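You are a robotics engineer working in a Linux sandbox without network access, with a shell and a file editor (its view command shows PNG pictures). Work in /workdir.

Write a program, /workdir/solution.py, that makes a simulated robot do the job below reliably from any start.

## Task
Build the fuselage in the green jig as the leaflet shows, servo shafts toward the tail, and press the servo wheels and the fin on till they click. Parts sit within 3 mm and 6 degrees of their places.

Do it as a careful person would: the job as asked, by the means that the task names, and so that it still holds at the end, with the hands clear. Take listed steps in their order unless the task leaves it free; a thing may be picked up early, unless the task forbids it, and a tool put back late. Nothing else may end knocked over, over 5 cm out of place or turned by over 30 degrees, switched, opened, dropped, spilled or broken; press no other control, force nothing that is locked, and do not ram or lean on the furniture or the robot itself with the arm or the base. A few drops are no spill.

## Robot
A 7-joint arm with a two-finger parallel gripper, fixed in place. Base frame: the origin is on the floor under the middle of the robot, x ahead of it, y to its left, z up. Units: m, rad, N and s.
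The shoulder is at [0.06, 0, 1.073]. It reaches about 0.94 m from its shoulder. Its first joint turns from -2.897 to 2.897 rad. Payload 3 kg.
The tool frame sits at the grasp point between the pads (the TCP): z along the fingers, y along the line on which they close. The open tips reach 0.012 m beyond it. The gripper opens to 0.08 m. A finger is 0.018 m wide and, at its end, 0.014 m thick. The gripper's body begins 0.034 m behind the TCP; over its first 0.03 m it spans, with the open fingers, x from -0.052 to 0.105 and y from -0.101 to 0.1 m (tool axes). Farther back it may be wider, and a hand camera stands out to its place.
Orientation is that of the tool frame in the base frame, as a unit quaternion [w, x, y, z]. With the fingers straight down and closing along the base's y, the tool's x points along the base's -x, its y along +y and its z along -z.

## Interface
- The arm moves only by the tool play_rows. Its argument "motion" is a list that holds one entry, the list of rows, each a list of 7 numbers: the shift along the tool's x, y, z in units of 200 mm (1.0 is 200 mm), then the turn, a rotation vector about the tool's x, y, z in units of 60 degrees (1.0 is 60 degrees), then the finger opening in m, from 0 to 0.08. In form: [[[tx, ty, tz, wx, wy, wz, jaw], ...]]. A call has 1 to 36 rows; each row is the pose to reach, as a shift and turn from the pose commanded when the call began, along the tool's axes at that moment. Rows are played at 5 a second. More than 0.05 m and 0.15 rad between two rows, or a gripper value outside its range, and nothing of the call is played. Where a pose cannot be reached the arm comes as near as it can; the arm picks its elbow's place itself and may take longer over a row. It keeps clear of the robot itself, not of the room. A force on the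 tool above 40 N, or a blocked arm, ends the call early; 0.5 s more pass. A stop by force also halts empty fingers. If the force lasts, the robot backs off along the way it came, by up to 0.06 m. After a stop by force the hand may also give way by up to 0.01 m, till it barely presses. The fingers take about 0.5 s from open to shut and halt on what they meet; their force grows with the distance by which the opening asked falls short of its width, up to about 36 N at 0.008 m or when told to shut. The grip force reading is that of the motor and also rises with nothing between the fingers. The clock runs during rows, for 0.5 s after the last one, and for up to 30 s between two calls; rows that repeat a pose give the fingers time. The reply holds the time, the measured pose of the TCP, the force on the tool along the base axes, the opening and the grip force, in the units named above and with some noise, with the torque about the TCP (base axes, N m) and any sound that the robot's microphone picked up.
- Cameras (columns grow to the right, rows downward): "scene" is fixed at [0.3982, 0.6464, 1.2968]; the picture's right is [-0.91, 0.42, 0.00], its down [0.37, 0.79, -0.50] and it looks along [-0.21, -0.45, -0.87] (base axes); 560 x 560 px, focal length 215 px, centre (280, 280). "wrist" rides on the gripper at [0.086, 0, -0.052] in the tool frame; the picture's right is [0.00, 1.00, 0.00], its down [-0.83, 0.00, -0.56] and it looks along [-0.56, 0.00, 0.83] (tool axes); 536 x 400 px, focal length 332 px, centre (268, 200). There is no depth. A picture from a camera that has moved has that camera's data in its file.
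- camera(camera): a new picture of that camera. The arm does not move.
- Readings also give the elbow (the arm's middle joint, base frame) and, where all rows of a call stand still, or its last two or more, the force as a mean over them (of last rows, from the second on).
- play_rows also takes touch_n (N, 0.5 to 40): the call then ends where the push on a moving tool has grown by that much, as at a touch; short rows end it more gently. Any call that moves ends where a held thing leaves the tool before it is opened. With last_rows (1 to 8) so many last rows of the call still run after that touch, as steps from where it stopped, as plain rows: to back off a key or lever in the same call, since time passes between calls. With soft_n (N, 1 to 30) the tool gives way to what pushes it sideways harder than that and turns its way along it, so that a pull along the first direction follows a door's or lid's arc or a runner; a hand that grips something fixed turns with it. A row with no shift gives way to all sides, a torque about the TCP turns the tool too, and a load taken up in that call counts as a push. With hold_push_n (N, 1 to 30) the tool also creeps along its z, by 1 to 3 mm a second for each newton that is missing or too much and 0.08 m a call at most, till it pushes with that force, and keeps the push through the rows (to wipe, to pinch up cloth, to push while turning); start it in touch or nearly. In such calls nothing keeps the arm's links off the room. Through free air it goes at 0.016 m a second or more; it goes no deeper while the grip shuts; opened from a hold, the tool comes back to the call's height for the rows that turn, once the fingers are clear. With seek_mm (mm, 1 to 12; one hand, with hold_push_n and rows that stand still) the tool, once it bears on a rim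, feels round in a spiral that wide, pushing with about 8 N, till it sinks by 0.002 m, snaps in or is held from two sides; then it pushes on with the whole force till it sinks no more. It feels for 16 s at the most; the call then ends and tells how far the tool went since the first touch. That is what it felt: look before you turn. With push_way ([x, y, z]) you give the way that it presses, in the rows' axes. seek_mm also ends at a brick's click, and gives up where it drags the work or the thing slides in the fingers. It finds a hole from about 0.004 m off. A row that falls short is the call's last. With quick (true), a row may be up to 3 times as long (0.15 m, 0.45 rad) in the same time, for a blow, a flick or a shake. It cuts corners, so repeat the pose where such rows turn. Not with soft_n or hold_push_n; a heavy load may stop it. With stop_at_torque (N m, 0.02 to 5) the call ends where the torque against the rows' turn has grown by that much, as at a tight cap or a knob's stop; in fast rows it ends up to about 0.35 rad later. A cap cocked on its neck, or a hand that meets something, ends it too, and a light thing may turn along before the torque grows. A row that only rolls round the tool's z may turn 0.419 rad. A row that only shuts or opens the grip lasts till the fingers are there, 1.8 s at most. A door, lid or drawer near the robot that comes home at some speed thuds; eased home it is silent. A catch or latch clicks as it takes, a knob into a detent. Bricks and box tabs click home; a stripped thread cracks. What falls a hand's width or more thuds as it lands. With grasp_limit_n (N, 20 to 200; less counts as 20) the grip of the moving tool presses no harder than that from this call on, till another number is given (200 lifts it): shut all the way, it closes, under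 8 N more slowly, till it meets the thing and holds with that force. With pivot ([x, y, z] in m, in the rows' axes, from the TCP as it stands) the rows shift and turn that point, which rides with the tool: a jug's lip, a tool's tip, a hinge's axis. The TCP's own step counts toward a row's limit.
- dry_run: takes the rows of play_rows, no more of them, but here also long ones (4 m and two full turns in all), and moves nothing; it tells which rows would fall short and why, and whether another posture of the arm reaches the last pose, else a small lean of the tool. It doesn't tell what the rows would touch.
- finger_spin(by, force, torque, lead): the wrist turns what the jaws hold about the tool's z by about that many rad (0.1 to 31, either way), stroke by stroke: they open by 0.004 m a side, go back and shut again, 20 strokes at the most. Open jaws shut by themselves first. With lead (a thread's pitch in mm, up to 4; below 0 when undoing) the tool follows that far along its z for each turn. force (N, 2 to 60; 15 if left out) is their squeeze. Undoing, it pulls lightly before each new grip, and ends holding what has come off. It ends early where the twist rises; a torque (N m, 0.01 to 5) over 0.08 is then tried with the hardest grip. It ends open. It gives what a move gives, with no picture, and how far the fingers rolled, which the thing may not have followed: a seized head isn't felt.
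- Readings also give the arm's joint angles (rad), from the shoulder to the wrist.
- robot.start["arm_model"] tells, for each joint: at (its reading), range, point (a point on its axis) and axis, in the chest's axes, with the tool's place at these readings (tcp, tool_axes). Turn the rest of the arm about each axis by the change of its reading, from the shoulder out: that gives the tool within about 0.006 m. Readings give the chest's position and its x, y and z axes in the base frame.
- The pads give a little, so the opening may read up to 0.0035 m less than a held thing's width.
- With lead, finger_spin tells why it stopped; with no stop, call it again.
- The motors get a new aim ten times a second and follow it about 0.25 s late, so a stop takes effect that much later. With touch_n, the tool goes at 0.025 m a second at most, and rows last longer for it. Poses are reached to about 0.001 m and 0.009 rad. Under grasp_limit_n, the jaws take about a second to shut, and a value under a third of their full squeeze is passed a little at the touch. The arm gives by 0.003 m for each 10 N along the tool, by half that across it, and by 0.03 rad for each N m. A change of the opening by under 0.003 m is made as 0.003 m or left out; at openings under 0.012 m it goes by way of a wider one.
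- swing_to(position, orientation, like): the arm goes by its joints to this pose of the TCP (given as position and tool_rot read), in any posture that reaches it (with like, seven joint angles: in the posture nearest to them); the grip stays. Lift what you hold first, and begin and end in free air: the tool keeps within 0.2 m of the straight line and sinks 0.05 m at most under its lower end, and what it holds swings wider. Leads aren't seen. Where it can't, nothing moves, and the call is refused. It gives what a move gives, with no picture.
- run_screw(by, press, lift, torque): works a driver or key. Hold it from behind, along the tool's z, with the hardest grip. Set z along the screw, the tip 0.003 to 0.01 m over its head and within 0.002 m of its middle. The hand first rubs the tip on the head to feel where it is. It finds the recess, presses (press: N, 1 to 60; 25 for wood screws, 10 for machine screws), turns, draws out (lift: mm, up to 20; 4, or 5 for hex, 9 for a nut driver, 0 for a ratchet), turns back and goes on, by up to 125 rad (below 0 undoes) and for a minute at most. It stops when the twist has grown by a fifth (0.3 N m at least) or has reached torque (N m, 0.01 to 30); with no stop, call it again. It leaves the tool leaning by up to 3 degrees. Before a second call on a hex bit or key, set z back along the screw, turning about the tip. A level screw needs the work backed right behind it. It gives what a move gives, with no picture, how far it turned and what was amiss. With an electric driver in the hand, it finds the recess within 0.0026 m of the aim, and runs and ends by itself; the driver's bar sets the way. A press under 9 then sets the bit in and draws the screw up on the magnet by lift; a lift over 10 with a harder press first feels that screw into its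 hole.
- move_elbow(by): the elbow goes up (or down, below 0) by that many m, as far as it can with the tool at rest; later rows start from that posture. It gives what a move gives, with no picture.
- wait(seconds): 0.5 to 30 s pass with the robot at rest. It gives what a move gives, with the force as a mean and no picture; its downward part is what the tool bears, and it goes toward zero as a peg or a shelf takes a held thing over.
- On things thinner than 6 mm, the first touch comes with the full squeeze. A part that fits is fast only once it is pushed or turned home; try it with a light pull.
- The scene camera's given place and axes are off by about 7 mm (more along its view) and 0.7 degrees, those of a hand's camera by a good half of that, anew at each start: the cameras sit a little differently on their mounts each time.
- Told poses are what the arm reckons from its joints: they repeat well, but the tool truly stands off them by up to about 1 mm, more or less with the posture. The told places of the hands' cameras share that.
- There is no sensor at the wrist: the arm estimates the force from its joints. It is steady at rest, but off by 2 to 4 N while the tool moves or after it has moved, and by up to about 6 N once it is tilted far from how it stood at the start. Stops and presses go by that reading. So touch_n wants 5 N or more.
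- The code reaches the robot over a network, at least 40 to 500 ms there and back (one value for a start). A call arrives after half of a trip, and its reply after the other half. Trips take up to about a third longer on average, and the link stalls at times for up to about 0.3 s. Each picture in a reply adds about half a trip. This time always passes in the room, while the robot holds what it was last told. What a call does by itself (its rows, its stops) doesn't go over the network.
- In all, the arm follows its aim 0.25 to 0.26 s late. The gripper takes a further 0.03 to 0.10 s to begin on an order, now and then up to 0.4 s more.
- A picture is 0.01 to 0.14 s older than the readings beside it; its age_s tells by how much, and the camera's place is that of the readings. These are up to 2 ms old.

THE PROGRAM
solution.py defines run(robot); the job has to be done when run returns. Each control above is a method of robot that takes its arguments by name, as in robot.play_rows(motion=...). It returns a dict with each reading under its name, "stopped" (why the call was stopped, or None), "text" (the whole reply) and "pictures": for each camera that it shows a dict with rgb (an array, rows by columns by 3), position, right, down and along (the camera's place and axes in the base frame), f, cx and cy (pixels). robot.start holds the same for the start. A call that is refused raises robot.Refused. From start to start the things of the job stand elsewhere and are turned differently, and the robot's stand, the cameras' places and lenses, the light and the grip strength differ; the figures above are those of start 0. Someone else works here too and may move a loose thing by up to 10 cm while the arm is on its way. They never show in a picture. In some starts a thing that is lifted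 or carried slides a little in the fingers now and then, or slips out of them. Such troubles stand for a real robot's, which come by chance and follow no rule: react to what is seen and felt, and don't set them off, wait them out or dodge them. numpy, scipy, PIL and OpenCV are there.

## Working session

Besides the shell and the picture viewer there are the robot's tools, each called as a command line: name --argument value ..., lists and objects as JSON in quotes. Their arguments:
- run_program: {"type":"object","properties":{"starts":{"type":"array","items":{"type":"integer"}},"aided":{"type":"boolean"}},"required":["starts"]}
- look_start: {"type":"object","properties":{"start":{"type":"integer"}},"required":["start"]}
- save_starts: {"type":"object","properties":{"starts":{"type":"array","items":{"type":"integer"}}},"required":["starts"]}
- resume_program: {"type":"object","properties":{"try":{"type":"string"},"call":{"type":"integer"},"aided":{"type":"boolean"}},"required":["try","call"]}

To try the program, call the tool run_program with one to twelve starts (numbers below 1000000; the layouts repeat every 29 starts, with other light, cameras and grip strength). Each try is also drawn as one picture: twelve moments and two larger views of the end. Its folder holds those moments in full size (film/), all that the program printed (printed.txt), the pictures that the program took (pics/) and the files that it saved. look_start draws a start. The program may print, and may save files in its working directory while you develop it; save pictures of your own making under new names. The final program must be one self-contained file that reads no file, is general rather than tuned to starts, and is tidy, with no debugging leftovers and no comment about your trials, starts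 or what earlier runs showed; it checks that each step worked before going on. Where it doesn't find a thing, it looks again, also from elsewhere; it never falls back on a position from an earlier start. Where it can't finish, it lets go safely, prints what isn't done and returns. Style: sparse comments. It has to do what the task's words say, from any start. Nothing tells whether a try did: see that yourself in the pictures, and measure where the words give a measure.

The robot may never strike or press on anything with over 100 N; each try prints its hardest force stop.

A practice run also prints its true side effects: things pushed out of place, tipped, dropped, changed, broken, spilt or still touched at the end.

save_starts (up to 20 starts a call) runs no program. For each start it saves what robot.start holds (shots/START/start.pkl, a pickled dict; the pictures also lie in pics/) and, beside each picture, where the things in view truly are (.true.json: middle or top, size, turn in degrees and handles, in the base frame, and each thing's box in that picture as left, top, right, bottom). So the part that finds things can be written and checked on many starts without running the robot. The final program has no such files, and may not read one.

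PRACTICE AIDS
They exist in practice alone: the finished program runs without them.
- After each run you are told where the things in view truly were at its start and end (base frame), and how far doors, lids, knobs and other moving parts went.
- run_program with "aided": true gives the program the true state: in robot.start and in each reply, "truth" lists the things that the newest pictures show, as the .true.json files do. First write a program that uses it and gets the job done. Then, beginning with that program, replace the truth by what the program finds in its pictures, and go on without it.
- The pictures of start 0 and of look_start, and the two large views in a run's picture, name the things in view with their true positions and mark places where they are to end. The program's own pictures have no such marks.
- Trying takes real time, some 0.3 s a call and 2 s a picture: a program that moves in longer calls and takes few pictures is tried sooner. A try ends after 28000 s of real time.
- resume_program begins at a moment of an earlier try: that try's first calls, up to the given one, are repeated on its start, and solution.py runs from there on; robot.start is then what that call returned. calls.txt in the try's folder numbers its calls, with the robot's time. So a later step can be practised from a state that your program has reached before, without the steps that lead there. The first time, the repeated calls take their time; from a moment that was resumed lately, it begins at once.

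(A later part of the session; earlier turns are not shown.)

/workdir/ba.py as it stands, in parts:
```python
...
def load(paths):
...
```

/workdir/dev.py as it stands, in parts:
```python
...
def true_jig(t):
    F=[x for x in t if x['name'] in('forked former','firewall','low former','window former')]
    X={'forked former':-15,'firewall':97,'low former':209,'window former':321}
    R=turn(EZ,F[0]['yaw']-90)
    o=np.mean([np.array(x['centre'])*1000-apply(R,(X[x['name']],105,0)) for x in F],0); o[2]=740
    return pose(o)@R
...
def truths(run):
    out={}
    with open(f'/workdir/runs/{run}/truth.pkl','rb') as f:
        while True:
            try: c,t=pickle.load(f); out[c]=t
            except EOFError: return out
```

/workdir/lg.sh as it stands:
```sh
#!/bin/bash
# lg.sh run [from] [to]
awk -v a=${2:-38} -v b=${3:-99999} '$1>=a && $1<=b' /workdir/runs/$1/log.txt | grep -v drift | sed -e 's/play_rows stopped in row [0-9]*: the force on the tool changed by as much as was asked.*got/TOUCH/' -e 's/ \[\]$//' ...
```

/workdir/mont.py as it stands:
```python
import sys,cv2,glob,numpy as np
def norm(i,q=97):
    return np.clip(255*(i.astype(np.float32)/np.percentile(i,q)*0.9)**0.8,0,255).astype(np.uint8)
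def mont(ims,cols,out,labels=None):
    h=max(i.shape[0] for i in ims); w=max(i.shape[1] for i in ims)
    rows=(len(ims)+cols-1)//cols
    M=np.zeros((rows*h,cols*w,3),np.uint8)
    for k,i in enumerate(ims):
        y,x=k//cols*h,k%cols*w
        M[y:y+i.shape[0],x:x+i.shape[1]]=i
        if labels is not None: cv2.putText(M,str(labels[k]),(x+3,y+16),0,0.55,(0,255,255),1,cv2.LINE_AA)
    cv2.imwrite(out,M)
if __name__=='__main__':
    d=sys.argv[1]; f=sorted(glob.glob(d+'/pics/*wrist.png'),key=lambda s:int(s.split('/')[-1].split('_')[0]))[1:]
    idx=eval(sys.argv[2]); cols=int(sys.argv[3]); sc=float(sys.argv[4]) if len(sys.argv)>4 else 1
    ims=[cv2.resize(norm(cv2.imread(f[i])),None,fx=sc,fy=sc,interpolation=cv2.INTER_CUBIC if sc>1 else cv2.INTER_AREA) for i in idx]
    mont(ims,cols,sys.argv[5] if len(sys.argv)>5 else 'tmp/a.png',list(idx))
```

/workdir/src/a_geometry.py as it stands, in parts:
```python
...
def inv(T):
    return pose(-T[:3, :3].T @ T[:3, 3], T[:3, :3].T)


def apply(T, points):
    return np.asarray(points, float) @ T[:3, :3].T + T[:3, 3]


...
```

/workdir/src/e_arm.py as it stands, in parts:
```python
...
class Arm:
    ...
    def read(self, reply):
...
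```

```bash
cd /workdir && ./lg.sh 013_start12 290 | cut -c1-150 | head -150
```

```text
294 pre-grasp .68 .62 [0 -.1 -.4|-.4 -.1 .2]
296 down False 60.72 [1.0, 1.4, 1.3] [-.2 -.3 .6|0 -.3 0]
298 gripped 2.90 3 [.2, 1.5, .6] [-.1 -.4 .8|.1 .2 .1]
304   firm .61 .14 slid .62 .27 .70
304 in hand False [0 .1 0|0 -.1 .2]
304 base firewall .52 [1.2 -.2 .1|0 -1.2 0]
304 base window former .54 [.1 .5 .3|.2 .2 -.2]
304 base forked former .53 [0 0 .1|.1 .1 .3]
304 base low former .00 [0 1.1 -1.0|.5 .3 -.3]
307   firm .61 .04 slid .59 .32 2.25
307 in hand False [0 .1 0|0 -.1 .1]
307 base firewall .47 [1.3 -.1 .1|.1 -1.2 0]
307 base window former .52 [.2 0 .2|.2 0 -.3]
307 base forked former .55 [0 -.1 .1|.1 -.1 .4]
307 base low former .00 [0 1.1 -1.0|.5 .3 -.3]
308 lined up [.1 -.2 -.1|-.4 .3 .2]
309 !! TOUCH
309 pushed -.58 [-.8, 1.7, 2.6] [-.6 -.1 .5|-.1 -.6 -.1]
317 check side .58 .51 [-.1 .4 -.3|.3 .1 .2]
318 ===== 7 side clock 488.30 cpu 41.20 real 373.18
324 find side (117.0 -153.0 6.0|0 .1 .1) .66 .78
324 plan (-20.0 0 58.0|0 -10.0 180.0) 3 (17.00 17.00) 1.22
329 pre-grasp .67 .74 [-.2 0 0|-.2 -.4 0]
331 down False 63.93 [1.5, .8, 2.3] [.3 .9 .4|0 0 .1]
333 gripped 2.90 3 [-.5, .1, 2.5] [.3 .8 .6|-.1 .5 0]
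339   firm .58 .53 slid .58 .54 1.01
339 in hand False [.1 .3 -.1|-.1 .3 -.2]
339 base firewall .65 [1.2 -.3 .1|.1 -1.2 0]
339 base window former .54 [-.2 .4 .1|.1 .2 -.1]
339 base forked former .49 [0 .3 .1|-.1 .1 .2]
339 base low former .00 [0 1.1 -1.0|.5 .3 -.3]
342   firm .55 .40 slid .54 .45 1.21
342 in hand False [.2 .5 -.1|-.2 .4 -.4]
342 base firewall .83 [1.1 -.3 .1|.1 -1.2 .1]
342 base window former .46 [0 .3 0|0 0 -.1]
342 base forked former .49 [-.1 .5 .1|0 .3 .2]
342 base low former .00 [0 1.1 -1.0|.5 .3 -.3]
343 lined up [-.3 .2 .5|-.1 -.1 -.2]
344 !! TOUCH
344 pushed .09 [-.8, 1.6, 1.8] [-.6 -.2 -.2|-.1 -.1 -.3]
352 check side .58 .42 [-.2 .9 -.2|.2 0 0]
353 ===== 8 boom clock 537.00 cpu 43.17 real 433.74
359 find boom (115.0 -97.9 24.3|.1 -.1 1.7) .55 .84
365 find boom (114.9 -97.8 24.2|0 -.1 1.8) .56 .85
365 aside boom (-110.0 -50.0 8.0|-90.0 0 0) (-115.0 0 6.0|0 0 180.0) 10 (24.00 24.00) 1.97
370 pre-grasp .73 .72 [-.2 0 .2|-1.2 .1 0]
372 down False 31.01 [-.9, 1.2, .7] [.3 .3 .8|.3 -.2 0]
374 gripped 9.00 10 [-.4, -.6, .6] [.3 .2 .8|.3 -.2 0]
380   firm .72 .81 slid .71 .82 .30
380 in hand False [-.1 .1 -.2|-.4 .3 0]
382 !! TOUCH
382 set down [-.5 -.9 0|.1 -.3 -.2]
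385 ===== 8 boom clock 587.50 cpu 45.88 real 476.25
387 !! swing_to the force on the tool passed its limit at 40 N (the readings are from after the stop); the commanded pose is now the measured one
387 TROUBLE the swing was stopped: the force on the tool passed its limit at 40 N (the readings are from after the stop); the commanded pose is now th
389 ===== 8 boom clock 595.00 cpu 46.04 real 480.89
395 find boom (-110.7 -49.9 6.6|-90.3 .7 -1.1) .65 .79
395 plan (20.0 0 8.0|180.0 0 180.0) 10 (24.00 24.00) 1.04
400 pre-grasp .55 .75 [.1 0 -.1|-.1 0 -.1]
402 !! TOUCH
402 down True 12.18 [-1.5, -.3, 1.9] [0 -.5 -2.1|-.1 .2 -.1]
404 gripped 9.20 10 [-1.4, 0, 1.1] [-.1 -.5 -2.2|-.1 .2 -.1]
410   firm .53 .54 slid .53 .54 .13
410 in hand False [0 0 .1|-.2 .5 -.1]
410 base low former .32 [0 .8 -.9|.5 .1 -.1]
413   firm .41 .54 slid .43 .54 .51
413 in hand False [0 .1 0|-.2 .7 -.1]
413 base low former .46 [-.1 .5 -.8|.6 .3 .1]
414 lined up [.5 .2 .3|0 0 0]
415 pushed .21 [-2.5, -.8, 4.6] [.1 .5 -.2|-.1 .5 0]
423 check boom .53 .70 [.3 .5 -.4|1.2 -.1 0]
424 ===== 9 servo plate clock 653.00 cpu 48.07 real 534.07
430 find servo plate (593.6 37.3 16.1|-85.5 -.2 .1) .59 .43
430 plan (0 0 9.0|0 0 180.0) 73 (80.00 80.00) 2.06
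435 pre-grasp .58 .54 [.3 -.1 .1|0 .1 0]
437 down False 24.39 [-1.8, 1.1, 1.6] [.1 0 -.6|0 0 .1]
439 gripped 71.70 73 [-.4, 2.7, .4] [-.3 -.3 -.7|-.1 .2 -.1]
444   firm .57 .60 slid .57 .60 .04
444 in hand False [-.4 .1 .1|0 .4 -.3]
444 base side .53 [0 -.1 -.3|-.1 0 0]
444 base side .50 [-.2 .7 -.2|.1 0 -.2]
447   firm .58 .66 slid .58 .66 .01
447 in hand False [-.4 .1 .1|.1 .3 -.2]
447 base side .56 [0 -.2 -.3|-.1 0 .1]
447 base side .49 [-.3 .6 -.2|0 0 -.2]
448 lined up [0 -.6 .3|0 .1 0]
449 !! TOUCH
449 pushed .31 [-2.1, -.3, 1.0] [-.2 0 -.3|0 .1 0]
457 check servo plate .56 .80 [-.6 .3 -.2|-.3 .4 .2]
458 ===== 10 servo clock 701.10 cpu 50.08 real 574.60
465 find servo (524.6 -212.2 15.9|64.6 .1 .1) .45 .62
465 plan (0 0 14.7|90.0 0 180.0) 22.80 (36.80 44.80) 1.69
470 pre-grasp .52 .77 [-.1 -.6 -.6|-.2 .1 -.4]
472 down False 30.96 [-.7, 1.6, 2.1] [-.2 .2 .3|.1 .1 -.2]
474 gripped 22.00 22.80 [-.7, 1.6, 2.3] [-.2 .2 .4|.1 .1 -.2]
479   firm .51 .46 slid .51 .45 .09
479 in hand False [-.3 .1 0|.2 -.5 .1]
479 base servo plate .64 [-.5 .2 .1|0 .2 .1]
482   firm .54 .36 slid .54 .36 .08
482 in hand False [-.1 .1 -.1|.2 .1 .1]
482 base servo plate .77 [-.5 .2 .4|0 .2 .1]
483 lined up [.5 -.1 -.1|-.1 .3 .2]
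484 pushed -.66 [-.2, 1.0, 6.1] [0 -.2 .7|.2 0 .3]
492 check servo .38 .69 [-.5 -.3 -.3|.8 .2 -.2]
493 ===== 11 servo clock 761.00 cpu 52.29 real 621.10
499 find servo (658.9 36.8 20.0|-87.5 0 0) .44 .50
499 plan (0 1.9 15.8|-90.0 -10.0 180.0) 22.80 (36.80 44.80) 1.81
504 pre-grasp .46 .51 [0 .3 -.4|.3 .2 .5]
506 down False 35.74 [-.4, 1.3, 2.6] [.3 .4 -.1|.1 0 0]
508 gripped 22.00 22.80 [-.4, 1.3, 2.7] [.3 .4 0|.1 0 0]
513   firm .51 .31 slid .51 .31 .21
513 in hand False [.3 .1 0|0 0 -.2]
513 base servo plate .68 [0 -.6 .5|0 .2 -.2]
516   firm .50 .43 slid .50 .43 .24
516 in hand False [.2 .1 0|.1 0 0]
516 base servo plate .66 [-.1 -.5 .7|.4 .2 -.2]
517 lined up [.8 -.1 .4|0 -.1 0]
518 pushed -.62 [-.8, -1.0, 8.3] [-1.0 .3 .4|0 -.2 .1]
526 check servo .37 .60 [-.6 .8 0|.1 0 .4]
527 ===== 12 servo wheel clock 811.60 cpu 54.30 real 665.95
533 find servo wheel (609.1 -111.1 4.0|78.6 0 0) .85 .94
533 plan (0 0 13.2|-60.0 0 180.0) 21 (35.00 35.00) 1.02
538 pre-grasp .80 .97 [.1 .1 .3|.3 .8 -.1]
540 !! TOUCH
540 down True 16.24 [-1.4, 2.3, 1.6] [-.5 -.2 -1.1|-.2 -.4 -.2]
542 gripped 19.40 21 [-.7, 2.6, 1.5] [-.5 -.3 -1.1|-.2 -.4 -.2]
547   firm .57 .33 slid .57 .33 .23
547 in hand False [-.3 .7 -.4|-.2 -.1 0]
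547 base servo .28 [-.4 .1 -.2|.7 .2 -.1]
550   firm .52 .61 slid .52 .61 .16
550 in hand False [-.2 .7 -.4|-.2 -.1 0]
550 base servo .34 [-.7 .8 0|.6 .2 -.1]
551 lined up [.9 0 .2|.2 .1 .3]
552 pushed -1.17 [-.9, 1.5, 17.3] [-1.8 -1.2 1.2|.2 -.8 -.3]
553 sought -.87 ['the tool went since the first touch: [-.0014, .0017, .0004]'] [-3.2 .4 .8|.1 -.3 1.0]
560 check servo wheel .60 .83 [-1.3 2.1 .1|-1.2 -2.4 13.6]
561 ===== 12 servo wheel clock 879.90 cpu 58.11 real 746.71
567 find servo wheel (228.4 19.4 73.2|174.5 -3.8 -1.4) .67 .85
567 plan (0 0 11.2|90.0 0 180.0) 21 (35.00 35.00) 1.01
571 pre-grasp .74 .92 [.3 -.3 1.0|-.4 -1.1 -.1]
573 down False 84.39 [-2.8, 2.8, .4] [.2 0 -.8|0 -.1 .1]
575 gripped 19.10 21 [-2.7, 2.9, -.6] [.1 .1 -.7|0 -.1 -.4]
579   firm .63 .77 slid .64 .76 .07
579 in hand False [0 .1 0|-.2 .2 0]
579 base servo .15 [-1.1 1.2 -.1|.6 .3 0]
582   firm .65 .62 slid .66 .62 .16
582 in hand False [0 .1 0|-.3 .1 0]
582 base servo .15 [-.4 1.4 -.1|.6 .3 0]
583 lined up [-1.1 0 3.6|-.1 .1 0]
584 pushed -.95 [-2.0, 2.1, 15.4] [2.1 0 .9|0 .6 0]
```

```bash
cd /workdir && ls runs/013_start21 | head -30; sed -n 495,512p runs/013_start21/calls.txt | cut -c1-260; grep -c . runs/013_start21/calls.txt; grep -i -E "click|heard" -r runs/013_start*/calls.txt runs/013_start*/log.txt | head; python3 - <<'E'
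exec(open('/workdir/dev.py').read())
for run in ('013_start21','013_start12'):
    T=truths(run); t0=[t for c in sorted(T)[:36] for t in T[c]]
    Jt=true_jig([t for t in t0 if 'yaw' in t])
    for c in sorted(T):
        if c>=(496 if '21' in run else 543) and T[c]:
            s=''
            for t in T[c]:
                if 'servo' in t['name'] and 'yaw' in t:
                    p=apply(inv(Jt),np.array(t['centre'])*1000)
                    if abs(p[0]-225)<30 and p[1]>-5: s+=' | %s %s t%s'%(t['name'],p.round(1),t['tilt'])
            print(c,s)
E
```

```text
calls.txt
film
film.png
log.txt
notes.pkl
pics
printed.txt
solution.py
state0036.pkl
state0062.pkl
state0098.pkl
state0133.pkl
state0168.pkl
state0203.pkl
state0238.pkl
state0273.pkl
state0308.pkl
state0343.pkl
state0378.pkl
state0412.pkl
state0446.pkl
state0480.pkl
state0514.pkl
truth.pkl
495 758.4 s wait
496 760.0 s play_rows
497 763.1 s play_rows
498 767.0 s swing_to
499 768.1 s wait
500 768.2 s camera
501 770.1 s play_rows
502 771.2 s wait
503 771.3 s camera
504 772.5 s play_rows
505 775.9 s play_rows
506 792.8 s play_rows
507 795.1 s play_rows
508 796.9 s play_rows
509 798.0 s wait
510 798.1 s camera
511 802.5 s swing_to
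512 803.6 s wait
548
496  | micro servo [226.  16.  62.] t0 | servo plate [225.   0.  61.] t0
497  | micro servo [226.  16.  62.] t0 | servo plate [225.   0.  61.] t0
498  | micro servo [226.  16.  62.] t0 | servo plate [225.   0.  61.] t0
499  | micro servo [226.  16.  62.] t0 | servo plate [225.   0.  61.] t0
500  | micro servo [226.  16.  62.] t0 | servo plate [225.   0.  61.] t0
501  | micro servo [226.  16.  62.] t0 | servo plate [225.   0.  61.] t0
502  | micro servo [226.  16.  62.] t0 | servo plate [225.   0.  61.] t0
503  | micro servo [226.  16.  62.] t0 | servo plate [225.   0.  61.] t0
504  | micro servo [226.  16.  62.] t0 | servo plate [225.   0.  61.] t0
505  | micro servo [226.  18.  61.] t1 | servo plate [225.   1.  60.] t1
506  | micro servo [223.  19.  62.] t2 | servo plate [224.   2.  60.] t1
507  | micro servo [224.  19.  62.] t0 | servo plate [224.   2.  61.] t0
508  | micro servo [224.  19.  62.] t0 | servo plate [224.   2.  61.] t0
509  | micro servo [224.  19.  62.] t0 | servo plate [224.   2.  61.] t0
510  | micro servo [224.  19.  62.] t0 | servo plate [224.   2.  61.] t0
511  | micro servo [224.  19.  62.] t0 | servo plate [224.   2.  61.] t0
512  | micro servo [224.  19.  62.] t0 | servo plate [224.   2.  61.] t0
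513  | micro servo [224.  19.  62.] t0 | servo plate [224.   2.  61.] t0
514  | micro servo [224.  19.  62.] t0 | servo plate [224.   2.  61.] t0
515  | micro servo [224.  19.  62.] t0 | servo plate [224.   2.  61.] t0
516  | micro servo [224.  19.  62.] t0 | servo plate [224.   2.  61.] t0
517  | micro servo [224.  19.  62.] t0 | servo plate [224.   2.  61.] t0
518  | micro servo [224.  19.  62.] t0 | servo plate [224.   2.  61.] t0
519  | micro servo [224.  19.  62.] t0 | servo plate [224.   2.  61.] t0
520  | micro servo [224.  19.  62.] t0 | servo plate [224.   2.  61.] t0
521  | micro servo [224.  19.  62.] t0 | servo plate [224.   2.  61.] t0
522  | micro servo [224.  19.  62.] t0 | servo plate [224.   2.  61.] t0
523  | micro servo [224.  19.  62.] t0 | servo plate [224.   2.  61.] t0
524  | micro servo [224.  19.  62.] t0 | servo plate [224.   2.  61.] t0
525  | micro servo [224.  19.  62.] t0 | servo plate [224.   2.  61.] t0
526  | micro servo [224.  19.  62.] t0 | servo plate [224.   2.  61.] t0
527  | micro servo [224.  19.  62.] t0 | servo plate [224.   2.  61.] t0
528  | micro servo [224.  19.  62.] t0 | servo plate [224.   2.  61.] t0
529  | micro servo [224.  19.  87.] t0 | servo plate [224.   2.  61.] t0
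530  | micro servo [226.  16. 100.] t2 | servo plate [224.   2.  61.] t0
531  | micro servo [226.  16. 101.] t2 | servo plate [224.   2.  61.] t0
532  | micro servo [226.  16. 101.] t2 | servo plate [224.   2.  61.] t0
533  | micro servo [225.  16.  78.] t2 | servo plate [224.   2.  60.] t0
534  | micro servo [225.  17.  78.] t2 | servo plate [224.   3.  60.] t0
535  | micro servo [225.  17.  78.] t2 | servo plate [224.   3.  60.] t0
536  | micro servo [225.  12.  78.] t18 | servo plate [225.  -2.  60.] t0
537  | micro servo [224.  11.  93.] t17 | servo plate [225.  -2.  61.] t0
538  | micro servo [224.  11.  92.] t17 | servo plate [225.  -2.  61.] t0
539  | micro servo [224.  11.  92.] t17 | servo plate [225.  -2.  61.] t0
540  | micro servo [225.  18.  92.] t2 | servo plate [225.  -2.  61.] t0
541  | micro servo [225.  18.  92.] t2 | servo plate [225.  -2.  61.] t0
542  | micro servo [225.  18.  92.] t2 | servo plate [225.  -2.  61.] t0
543  | micro servo [226.  18.  78.] t1 | servo plate [225.  -1.  60.] t0
544  | micro servo [225.  18.  93.] t1 | servo plate [225.  -1.  61.] t0
545  | micro servo [225.  18.  93.] t1 | servo plate [225.  -1.  61.] t0
546  | micro servo [225.  18.  93.] t1 | servo plate [225.  -1.  61.] t0
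547  | micro servo [226.  18.  78.] t1 | servo plate [225.   0.  60.] t0
548  | micro servo [226.  18.  93.] t1 | servo plate [225.   0.  60.] t0
543  | micro servo [224.8  17.7  62. ] t0 | servo plate [224.8   0.7  61. ] t0
544  | micro servo [224.8  17.7  62. ] t0 | servo plate [224.8   0.7  61. ] t0
545  | micro servo [224.8  17.7  62. ] t0 | servo plate [224.8   0.7  61. ] t0
546  | micro servo [224.8  17.7  62. ] t0 | servo plate [224.8   0.7  61. ] t0
547  | micro servo [224.8  17.7  62. ] t0 | servo plate [224.8   0.7  61. ] t0
548  | micro servo [224.8  17.7  62. ] t0 | servo plate [224.8   0.7  61. ] t0
549  | micro servo [224.8  17.7  62. ] t0 | servo plate [224.8   0.7  61. ] t0
550  | micro servo [224.8  17.7  62. ] t0 | servo plate [224.8   0.7  61. ] t0
551  | micro servo [224.8  17.7  62. ] t0 | servo plate [224.8   0.7  61. ] t0
552  | micro servo [224.1  19.8  61. ] t2 | servo plate [224.8   2.1  60. ] t1
553  | micro servo [223.4  19.1  62. ] t4 | servo plate [223.4   2.1  60. ] t1
554  | micro servo [223.4  19.1  62. ] t0 | servo plate [224.1   1.4  61. ] t0
555  | micro servo [223.4  19.1  62. ] t0 | servo plate [224.1   1.4  61. ] t0
556  | micro servo [223.4  19.1  62. ] t0 | servo plate [224.1   1.4  61. ] t0
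557  | micro servo [223.4  19.1  62. ] t0 | servo plate [224.1   1.4  61. ] t0
558  | micro servo [223.4  19.1  62. ] t0 | servo plate [224.1   1.4  61. ] t0
559  | micro servo [223.4  19.1  62. ] t0 | servo plate [224.1   1.4  61. ] t0
560  | micro servo [223.4  19.1  62. ] t0 | servo plate [224.1   1.4  61. ] t0
561  | micro servo [223.4  19.1  62. ] t0 | servo plate [224.1   1.4  61. ] t0
562  | micro servo [223.4  19.1  62. ] t0 | servo plate [224.1   1.4  61. ] t0
563  | micro servo [223.4  19.1  62. ] t0 | servo plate [224.1   1.4  61. ] t0
564  | micro servo [223.4  19.1  62. ] t0 | servo plate [224.1   1.4  61. ] t0
565  | micro servo [223.4  19.1  62. ] t0 | servo plate [224.1   1.4  61. ] t0
566  | micro servo [223.4  19.1  62. ] t0 | servo plate [224.1   1.4  61. ] t0
567  | micro servo [223.4  19.1  62. ] t0 | servo plate [224.1   1.4  61. ] t0
568  | micro servo [223.4  19.1  62. ] t0 | servo plate [224.1   1.4  61. ] t0
569  | micro servo [223.4  19.1  62. ] t0 | servo plate [224.1   1.4  61. ] t0
570  | micro servo [223.4  19.1  62. ] t0 | servo plate [224.1   1.4  61. ] t0
571  | micro servo [223.4  19.1  62. ] t0 | servo plate [224.1   1.4  61. ] t0
572  | micro servo [223.4  19.1  62. ] t0 | servo plate [224.1   1.4  61. ] t0
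573  | micro servo [223.4  19.1  62. ] t0 | servo plate [224.1   1.4  61. ] t0
574  | micro servo [223.4  19.1  62. ] t0 | servo plate [224.1   1.4  61. ] t0
575  | micro servo [223.4  19.1  62. ] t0 | servo plate [224.1   1.4  61. ] t0
576  | micro servo [223.4  19.1  88. ] t0 | servo plate [224.1   1.4  61. ] t0
577  | micro servo [225.5  17.  101. ] t2 | servo plate [224.1   1.4  61. ] t0
578  | micro servo [225.5  17.  100. ] t2 | servo plate [224.1   1.4  61. ] t0
579  | micro servo [225.5  17.  100. ] t2 | servo plate [224.1   1.4  61. ] t0
580  | micro servo [224.8  17.7  78. ] t2 | servo plate [223.4   2.1  60. ] t0
581  | micro servo [224.8  17.7  78. ] t2 | servo plate [223.4   2.1  60. ] t0
582  | micro servo [224.8  17.7  78. ] t2 | servo plate [223.4   2.1  60. ] t0
583  | micro servo [224.8  14.8  65. ] t7 | servo plate [225.5  -2.8  61. ] t1
584  | micro servo [225.5  18.4  62. ] t5 | servo plate [225.5   1.4  60. ] t0
585  | micro servo [222.7  19.8  62. ] t4 | servo plate [224.1   2.8  60. ] t1
586  | micro servo [224.1  19.8  62. ] t0 | servo plate [224.1   2.8  61. ] t0
587  | micro servo [224.1  19.8  62. ] t0 | servo plate [224.1   2.8  61. ] t0
588  | micro servo [224.1  19.8  62. ] t0 | servo plate [224.1   2.8  61. ] t0
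589  | micro servo [224.1  19.8  62. ] t0 | servo plate [224.1   2.8  61. ] t0
590  | micro servo [224.1  19.8  62. ] t0 | servo plate [224.1   2.8  61. ] t0
591  | micro servo [224.1  19.8  62. ] t0 | servo plate [224.1   2.8  61. ] t0
592  | micro servo [224.1  19.8  62. ] t0 | servo plate [224.1   2.8  61. ] t0
593  | micro servo [224.1  19.8  62. ] t0 | servo plate [224.1   2.8  61. ] t0
594  | micro servo [224.1  19.8  62. ] t0 | servo plate [224.1   2.8  61. ] t0
595  | micro servo [224.1  19.8  62. ] t0 | servo plate [224.1   2.8  61. ] t0
596  | micro servo [224.1  19.8  62. ] t0 | servo plate [224.1   2.8  61. ] t0
597  | micro servo [224.1  19.8  62. ] t0 | servo plate [224.1   2.8  61. ] t0
598  | micro servo [224.1  19.8  62. ] t0 | servo plate [224.1   2.8  61. ] t0
599  | micro servo [224.1  19.8  62. ] t0 | servo plate [224.1   2.8  61. ] t0
600  | micro servo [224.1  19.8  62. ] t0 | servo plate [224.1   2.8  61. ] t0
601  | micro servo [224.1  19.8  62. ] t0 | servo plate [224.1   2.8  61. ] t0
602  | micro servo [224.1  19.8  62. ] t0 | servo plate [224.1   2.8  61. ] t0
603  | micro servo [224.1  19.8  62. ] t0 | servo plate [224.1   2.8  61. ] t0
604  | micro servo [224.1  19.8  62. ] t0 | servo plate [224.1   2.8  61. ] t0
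605  | micro servo [224.1  19.8  62. ] t0 | servo plate [224.1   2.8  61. ] t0
606  | micro servo [224.1  19.8  62. ] t0 | servo plate [224.1   2.8  61. ] t0
607  | micro servo [224.1  19.8  62. ] t0 | servo plate [224.1   2.8  61. ] t0
608  | micro servo [223.4  19.1  87. ] t0 | servo plate [224.1   2.8  61. ] t0
609  | micro servo [226.2  17.7 100. ] t4 | servo plate [224.1   2.8  61. ] t0
610  | micro servo [226.2  17.7 100. ] t4 | servo plate [224.1   2.8  61. ] t0
611  | micro servo [226.2  17.7 100. ] t4 | servo plate [224.1   2.8  61. ] t0
612  | micro servo [225.5  18.4  78. ] t3 | servo plate [224.1   2.8  60. ] t0
613  | micro servo [225.5  18.4  78. ] t3 | servo plate [224.1   2.8  60. ] t0
614  | micro servo [225.5  18.4  78. ] t3 | servo plate [224.1   2.8  60. ] t0
615  | micro servo [226.2  17.7  78. ] t5 | servo plate [224.1   2.8  60. ] t0
616  | micro servo [225.5  17.   92. ] t5 | servo plate [224.1   2.8  61. ] t0
617  | micro servo [225.5  17.   92. ] t5 | servo plate [224.1   2.8  61. ] t0
618  | micro servo [225.5  17.   92. ] t5 | servo plate [224.1   2.8  61. ] t0
619  | micro servo [225.5  18.4  78. ] t6 | servo plate [224.1   2.8  60. ] t1
620  | micro servo [224.8  17.7  92. ] t6 | servo plate [224.1   1.4  61. ] t0
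621  | micro servo [225.5  17.   92. ] t6 | servo plate [224.1   1.4  61. ] t0
622  | micro servo [225.5  17.   92. ] t6 | servo plate [224.1   1.4  61. ] t0
623  | micro servo [224.8  17.7  76. ] t11 | servo plate [224.8  -0.7  60. ] t1
624  | micro servo [224.8  16.3  90. ] t11 | servo plate [224.1  -1.4  61. ] t0
625  | micro servo [224.8  16.3  91. ] t11 | servo plate [224.1  -1.4  61. ] t0
626  | micro servo [224.8  16.3  91. ] t11 | servo plate [224.1  -1.4  61. ] t0
627  | micro servo [226.9  18.4  91. ] t4 | servo plate [224.1  -1.4  61. ] t0
```

View /workdir/start0/pics/000_scene.png

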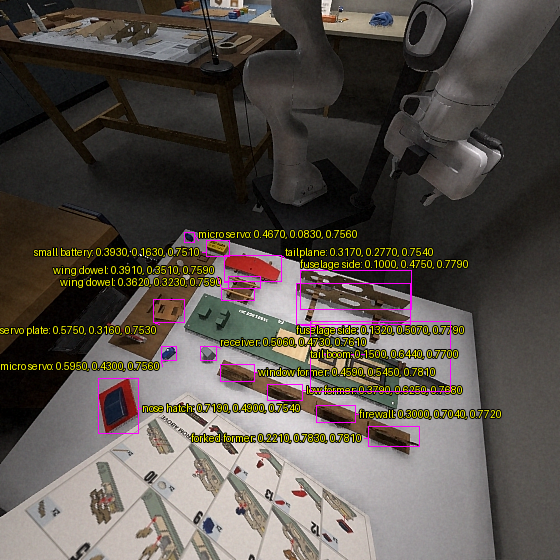

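```bash
cd /workdir && python3 -c "
import json
t=json.load(open('shots/0/pics/000_scene.true.json'))
print({k:(v if k!='things' else len(v)) for k,v in t.items()})
for x in t['things']: print({k:v for k,v in x.items() if k!='box'})
" | cut -c1-220; ls runs/005_start23/pics | head -40; cat mont.py
```

```text
{'time_s': 0.0, 'things': 16}
{'name': 'forked former', 'centre': [0.221, 0.783, 0.781], 'size': [0.003, 0.078, 0.075], 'yaw': 45.0, 'tilt': 0, 'foot_top_z': [0.744, 0.819]}
{'name': 'firewall', 'centre': [0.3, 0.704, 0.772], 'size': [0.003, 0.078, 0.055], 'yaw': 45.0, 'tilt': 0, 'foot_top_z': [0.744, 0.799]}
{'name': 'low former', 'centre': [0.379, 0.625, 0.768], 'size': [0.003, 0.078, 0.049], 'yaw': 45.0, 'tilt': 0, 'foot_top_z': [0.744, 0.793]}
{'name': 'window former', 'centre': [0.459, 0.545, 0.781], 'size': [0.003, 0.078, 0.075], 'yaw': 45.0, 'tilt': 0, 'foot_top_z': [0.744, 0.819]}
{'name': 'nose hatch', 'centre': [0.719, 0.49, 0.754], 'size': [0.085, 0.065, 0.028], 'yaw': 98.0, 'tilt': 0, 'foot_top_z': [0.74, 0.768]}
{'name': 'wing dowel', 'centre': [0.362, 0.323, 0.759], 'size': [0.006, 0.1, 0.006], 'yaw': 45.0, 'tilt': 9, 'foot_top_z': [0.756, 0.762]}
{'name': 'wing dowel', 'centre': [0.391, 0.351, 0.759], 'size': [0.006, 0.1, 0.006], 'yaw': 45.0, 'tilt': 9, 'foot_top_z': [0.756, 0.762]}
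{'name': 'fuselage side', 'centre': [0.1, 0.475, 0.779], 'size': [0.292, 0.003, 0.066], 'yaw': -45.0, 'tilt': 0, 'foot_top_z': [0.746, 0.812]}
{'name': 'fuselage side', 'centre': [0.132, 0.507, 0.779], 'size': [0.292, 0.003, 0.066], 'yaw': -45.0, 'tilt': 0, 'foot_top_z': [0.746, 0.812]}
{'name': 'tail boom', 'centre': [0.15, 0.644, 0.77], 'size': [0.326, 0.024, 0.03], 'yaw': -52.0, 'tilt': 1, 'foot_top_z': [0.752, 0.788]}
{'name': 'tailplane', 'centre': [0.317, 0.277, 0.754], 'size': [0.058, 0.172, 0.004], 'yaw': 45.0, 'tilt': 0, 'foot_top_z': [0.752, 0.756]}
{'name': 'micro servo', 'centre': [0.595, 0.43, 0.756], 'size': [0.032, 0.012, 0.032], 'yaw': -158.0, 'tilt': 0, 'foot_top_z': [0.74, 0.772]}
{'name': 'micro servo', 'centre': [0.467, 0.083, 0.756], 'size': [0.032, 0.012, 0.032], 'yaw': -54.0, 'tilt': 0, 'foot_top_z': [0.74, 0.772]}
{'name': 'small battery', 'centre': [0.393, 0.163, 0.751], 'size': [0.062, 0.022, 0.032], 'yaw': 133.0, 'tilt': 90, 'foot_top_z': [0.74, 0.762]}
{'name': 'receiver', 'centre': [0.506, 0.473, 0.761], 'size': [0.026, 0.016, 0.042], 'yaw': -62.0, 'tilt': 0, 'foot_top_z': [0.74, 0.782]}
{'name': 'servo plate', 'centre': [0.575, 0.316, 0.753], 'size': [0.052, 0.073, 0.003], 'yaw': 58.0, 'tilt': 13, 'foot_top_z': [0.742, 0.763]}
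000_scene.json
000_scene.png
000_wrist.json
000_wrist.png
002_wrist.json
002_wrist.png
005_wrist.json
005_wrist.png
007_wrist.json
007_wrist.png
009_wrist.json
009_wrist.png
012_wrist.json
012_wrist.png
014_wrist.json
014_wrist.png
016_wrist.json
016_wrist.png
019_wrist.json
019_wrist.png
021_wrist.json
021_wrist.png
023_wrist.json
023_wrist.png
026_wrist.json
026_wrist.png
028_wrist.json
028_wrist.png
030_wrist.json
030_wrist.png
033_wrist.json
033_wrist.png
035_wrist.json
035_wrist.png
import sys,cv2,glob,numpy as np
def norm(i,q=97):
    return np.clip(255*(i.astype(np.float32)/np.percentile(i,q)*0.9)**0.8,0,255).astype(np.uint8)
def mont(ims,cols,out,labels=None):
    h=max(i.shape[0] for i in ims); w=max(i.shape[1] for i in ims)
    rows=(len(ims)+cols-1)//cols
    M=np.zeros((rows*h,cols*w,3),np.uint8)
    for k,i in enumerate(ims):
        y,x=k//cols*h,k%cols*w
        M[y:y+i.shape[0],x:x+i.shape[1]]=i
        if labels is not None: cv2.putText(M,str(labels[k]),(x+3,y+16),0,0.55,(0,255,255),1,cv2.LINE_AA)
    cv2.imwrite(out,M)
if __name__=='__main__':
    d=sys.argv[1]; f=sorted(glob.glob(d+'/pics/*wrist.png'),key=lambda s:int(s.split('/')[-1].split('_')[0]))[1:]
    idx=eval(sys.argv[2]); cols=int(sys.argv[3]); sc=float(sys.argv[4]) if len(sys.argv)>4 else 1
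    ims=[cv2.resize(norm(cv2.imread(f[i])),None,fx=sc,fy=sc,interpolation=cv2.INTER_CUBIC if sc>1 else cv2.INTER_AREA) for i in idx]
    mont(ims,cols,sys.argv[5] if len(sys.argv)>5 else 'tmp/a.png',list(idx))
```

```bash
cd /workdir && ls runs/005_start23/pics/*wrist.png | wc -l; python3 mont.py runs/005_start23 "range(0,16)" 4 0.6 tmp/a.png
```

```text
16Traceback (most recent call last):
  File "/workdir/mont.py", line 16, in <module>
    ims=[cv2.resize(norm(cv2.imread(f[i])),None,fx=sc,fy=sc,interpolation=cv2.INTER_CUBIC if sc>1 else cv2.INTER_AREA) for i in idx]
                                    ~^^^
IndexError: list index out of range
```

```bash
cd /workdir && python3 mont.py runs/005_start23 "range(0,15)" 4 0.6 tmp/a.png
```

```text
(no output)
```

View /workdir/tmp/a.png

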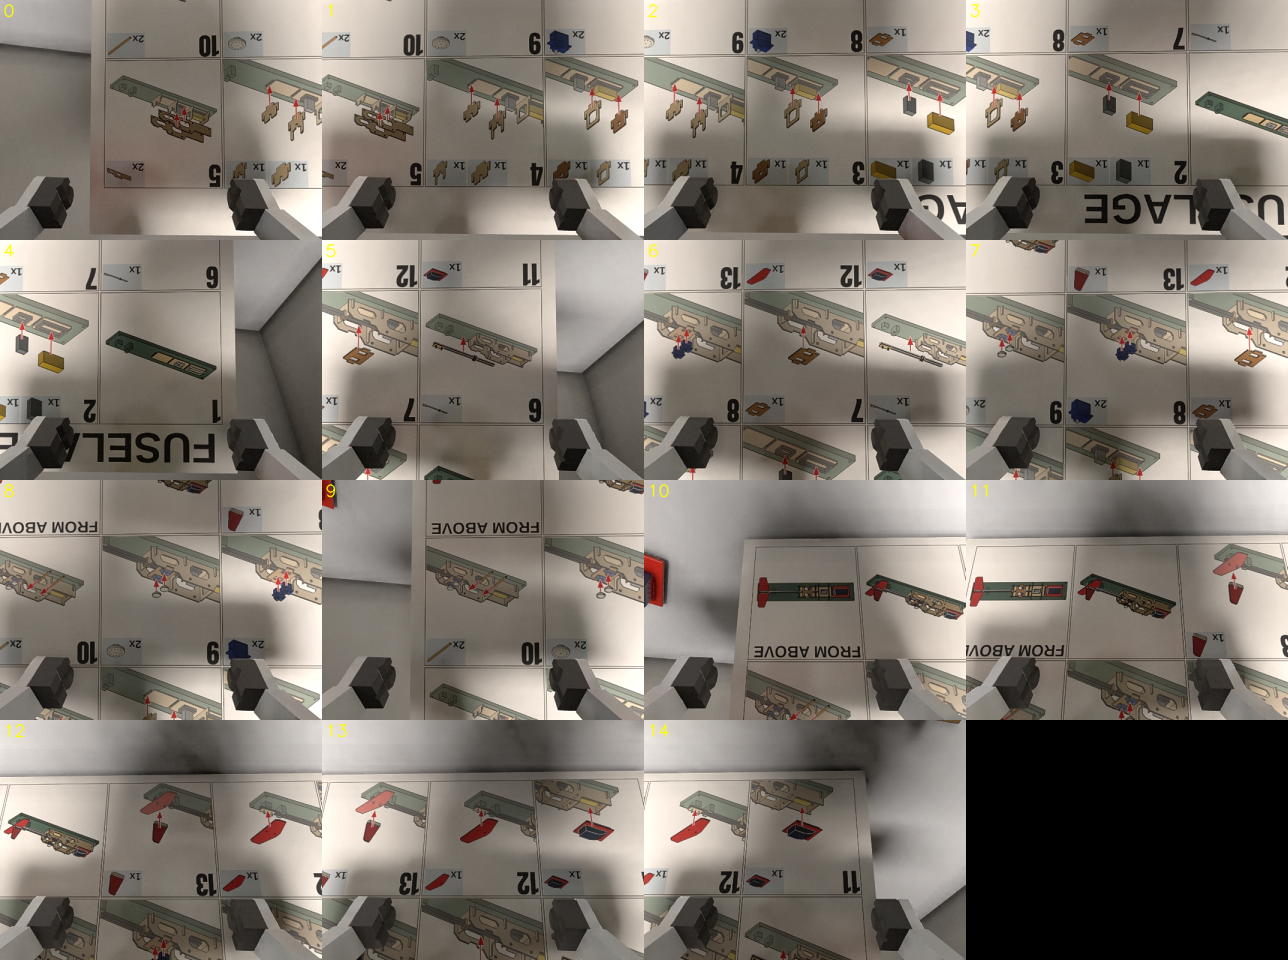

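```bash
cd /workdir && python3 - <<'E'
import cv2,glob,json,numpy as np
from mont import *
f=sorted(glob.glob('runs/005_start23/pics/*wrist.png'))[1:]
out=[]
for i,(x0,x1,y0,y1) in ((10,(170,370,150,225)),(11,(0,200,145,220))):
    im=norm(cv2.imread(f[i]))[y0:y1,x0:x1]
    out.append(cv2.resize(im,None,fx=7,fy=7,interpolation=cv2.INTER_CUBIC))
im=norm(cv2.imread(f[10]))[145:235,355:535]
out.append(cv2.resize(im[::-1,::-1],None,fx=7,fy=7,interpolation=cv2.INTER_CUBIC))
mont([out[0],out[2]],1,'tmp/a.png')
E
```

```text
(no output)
```

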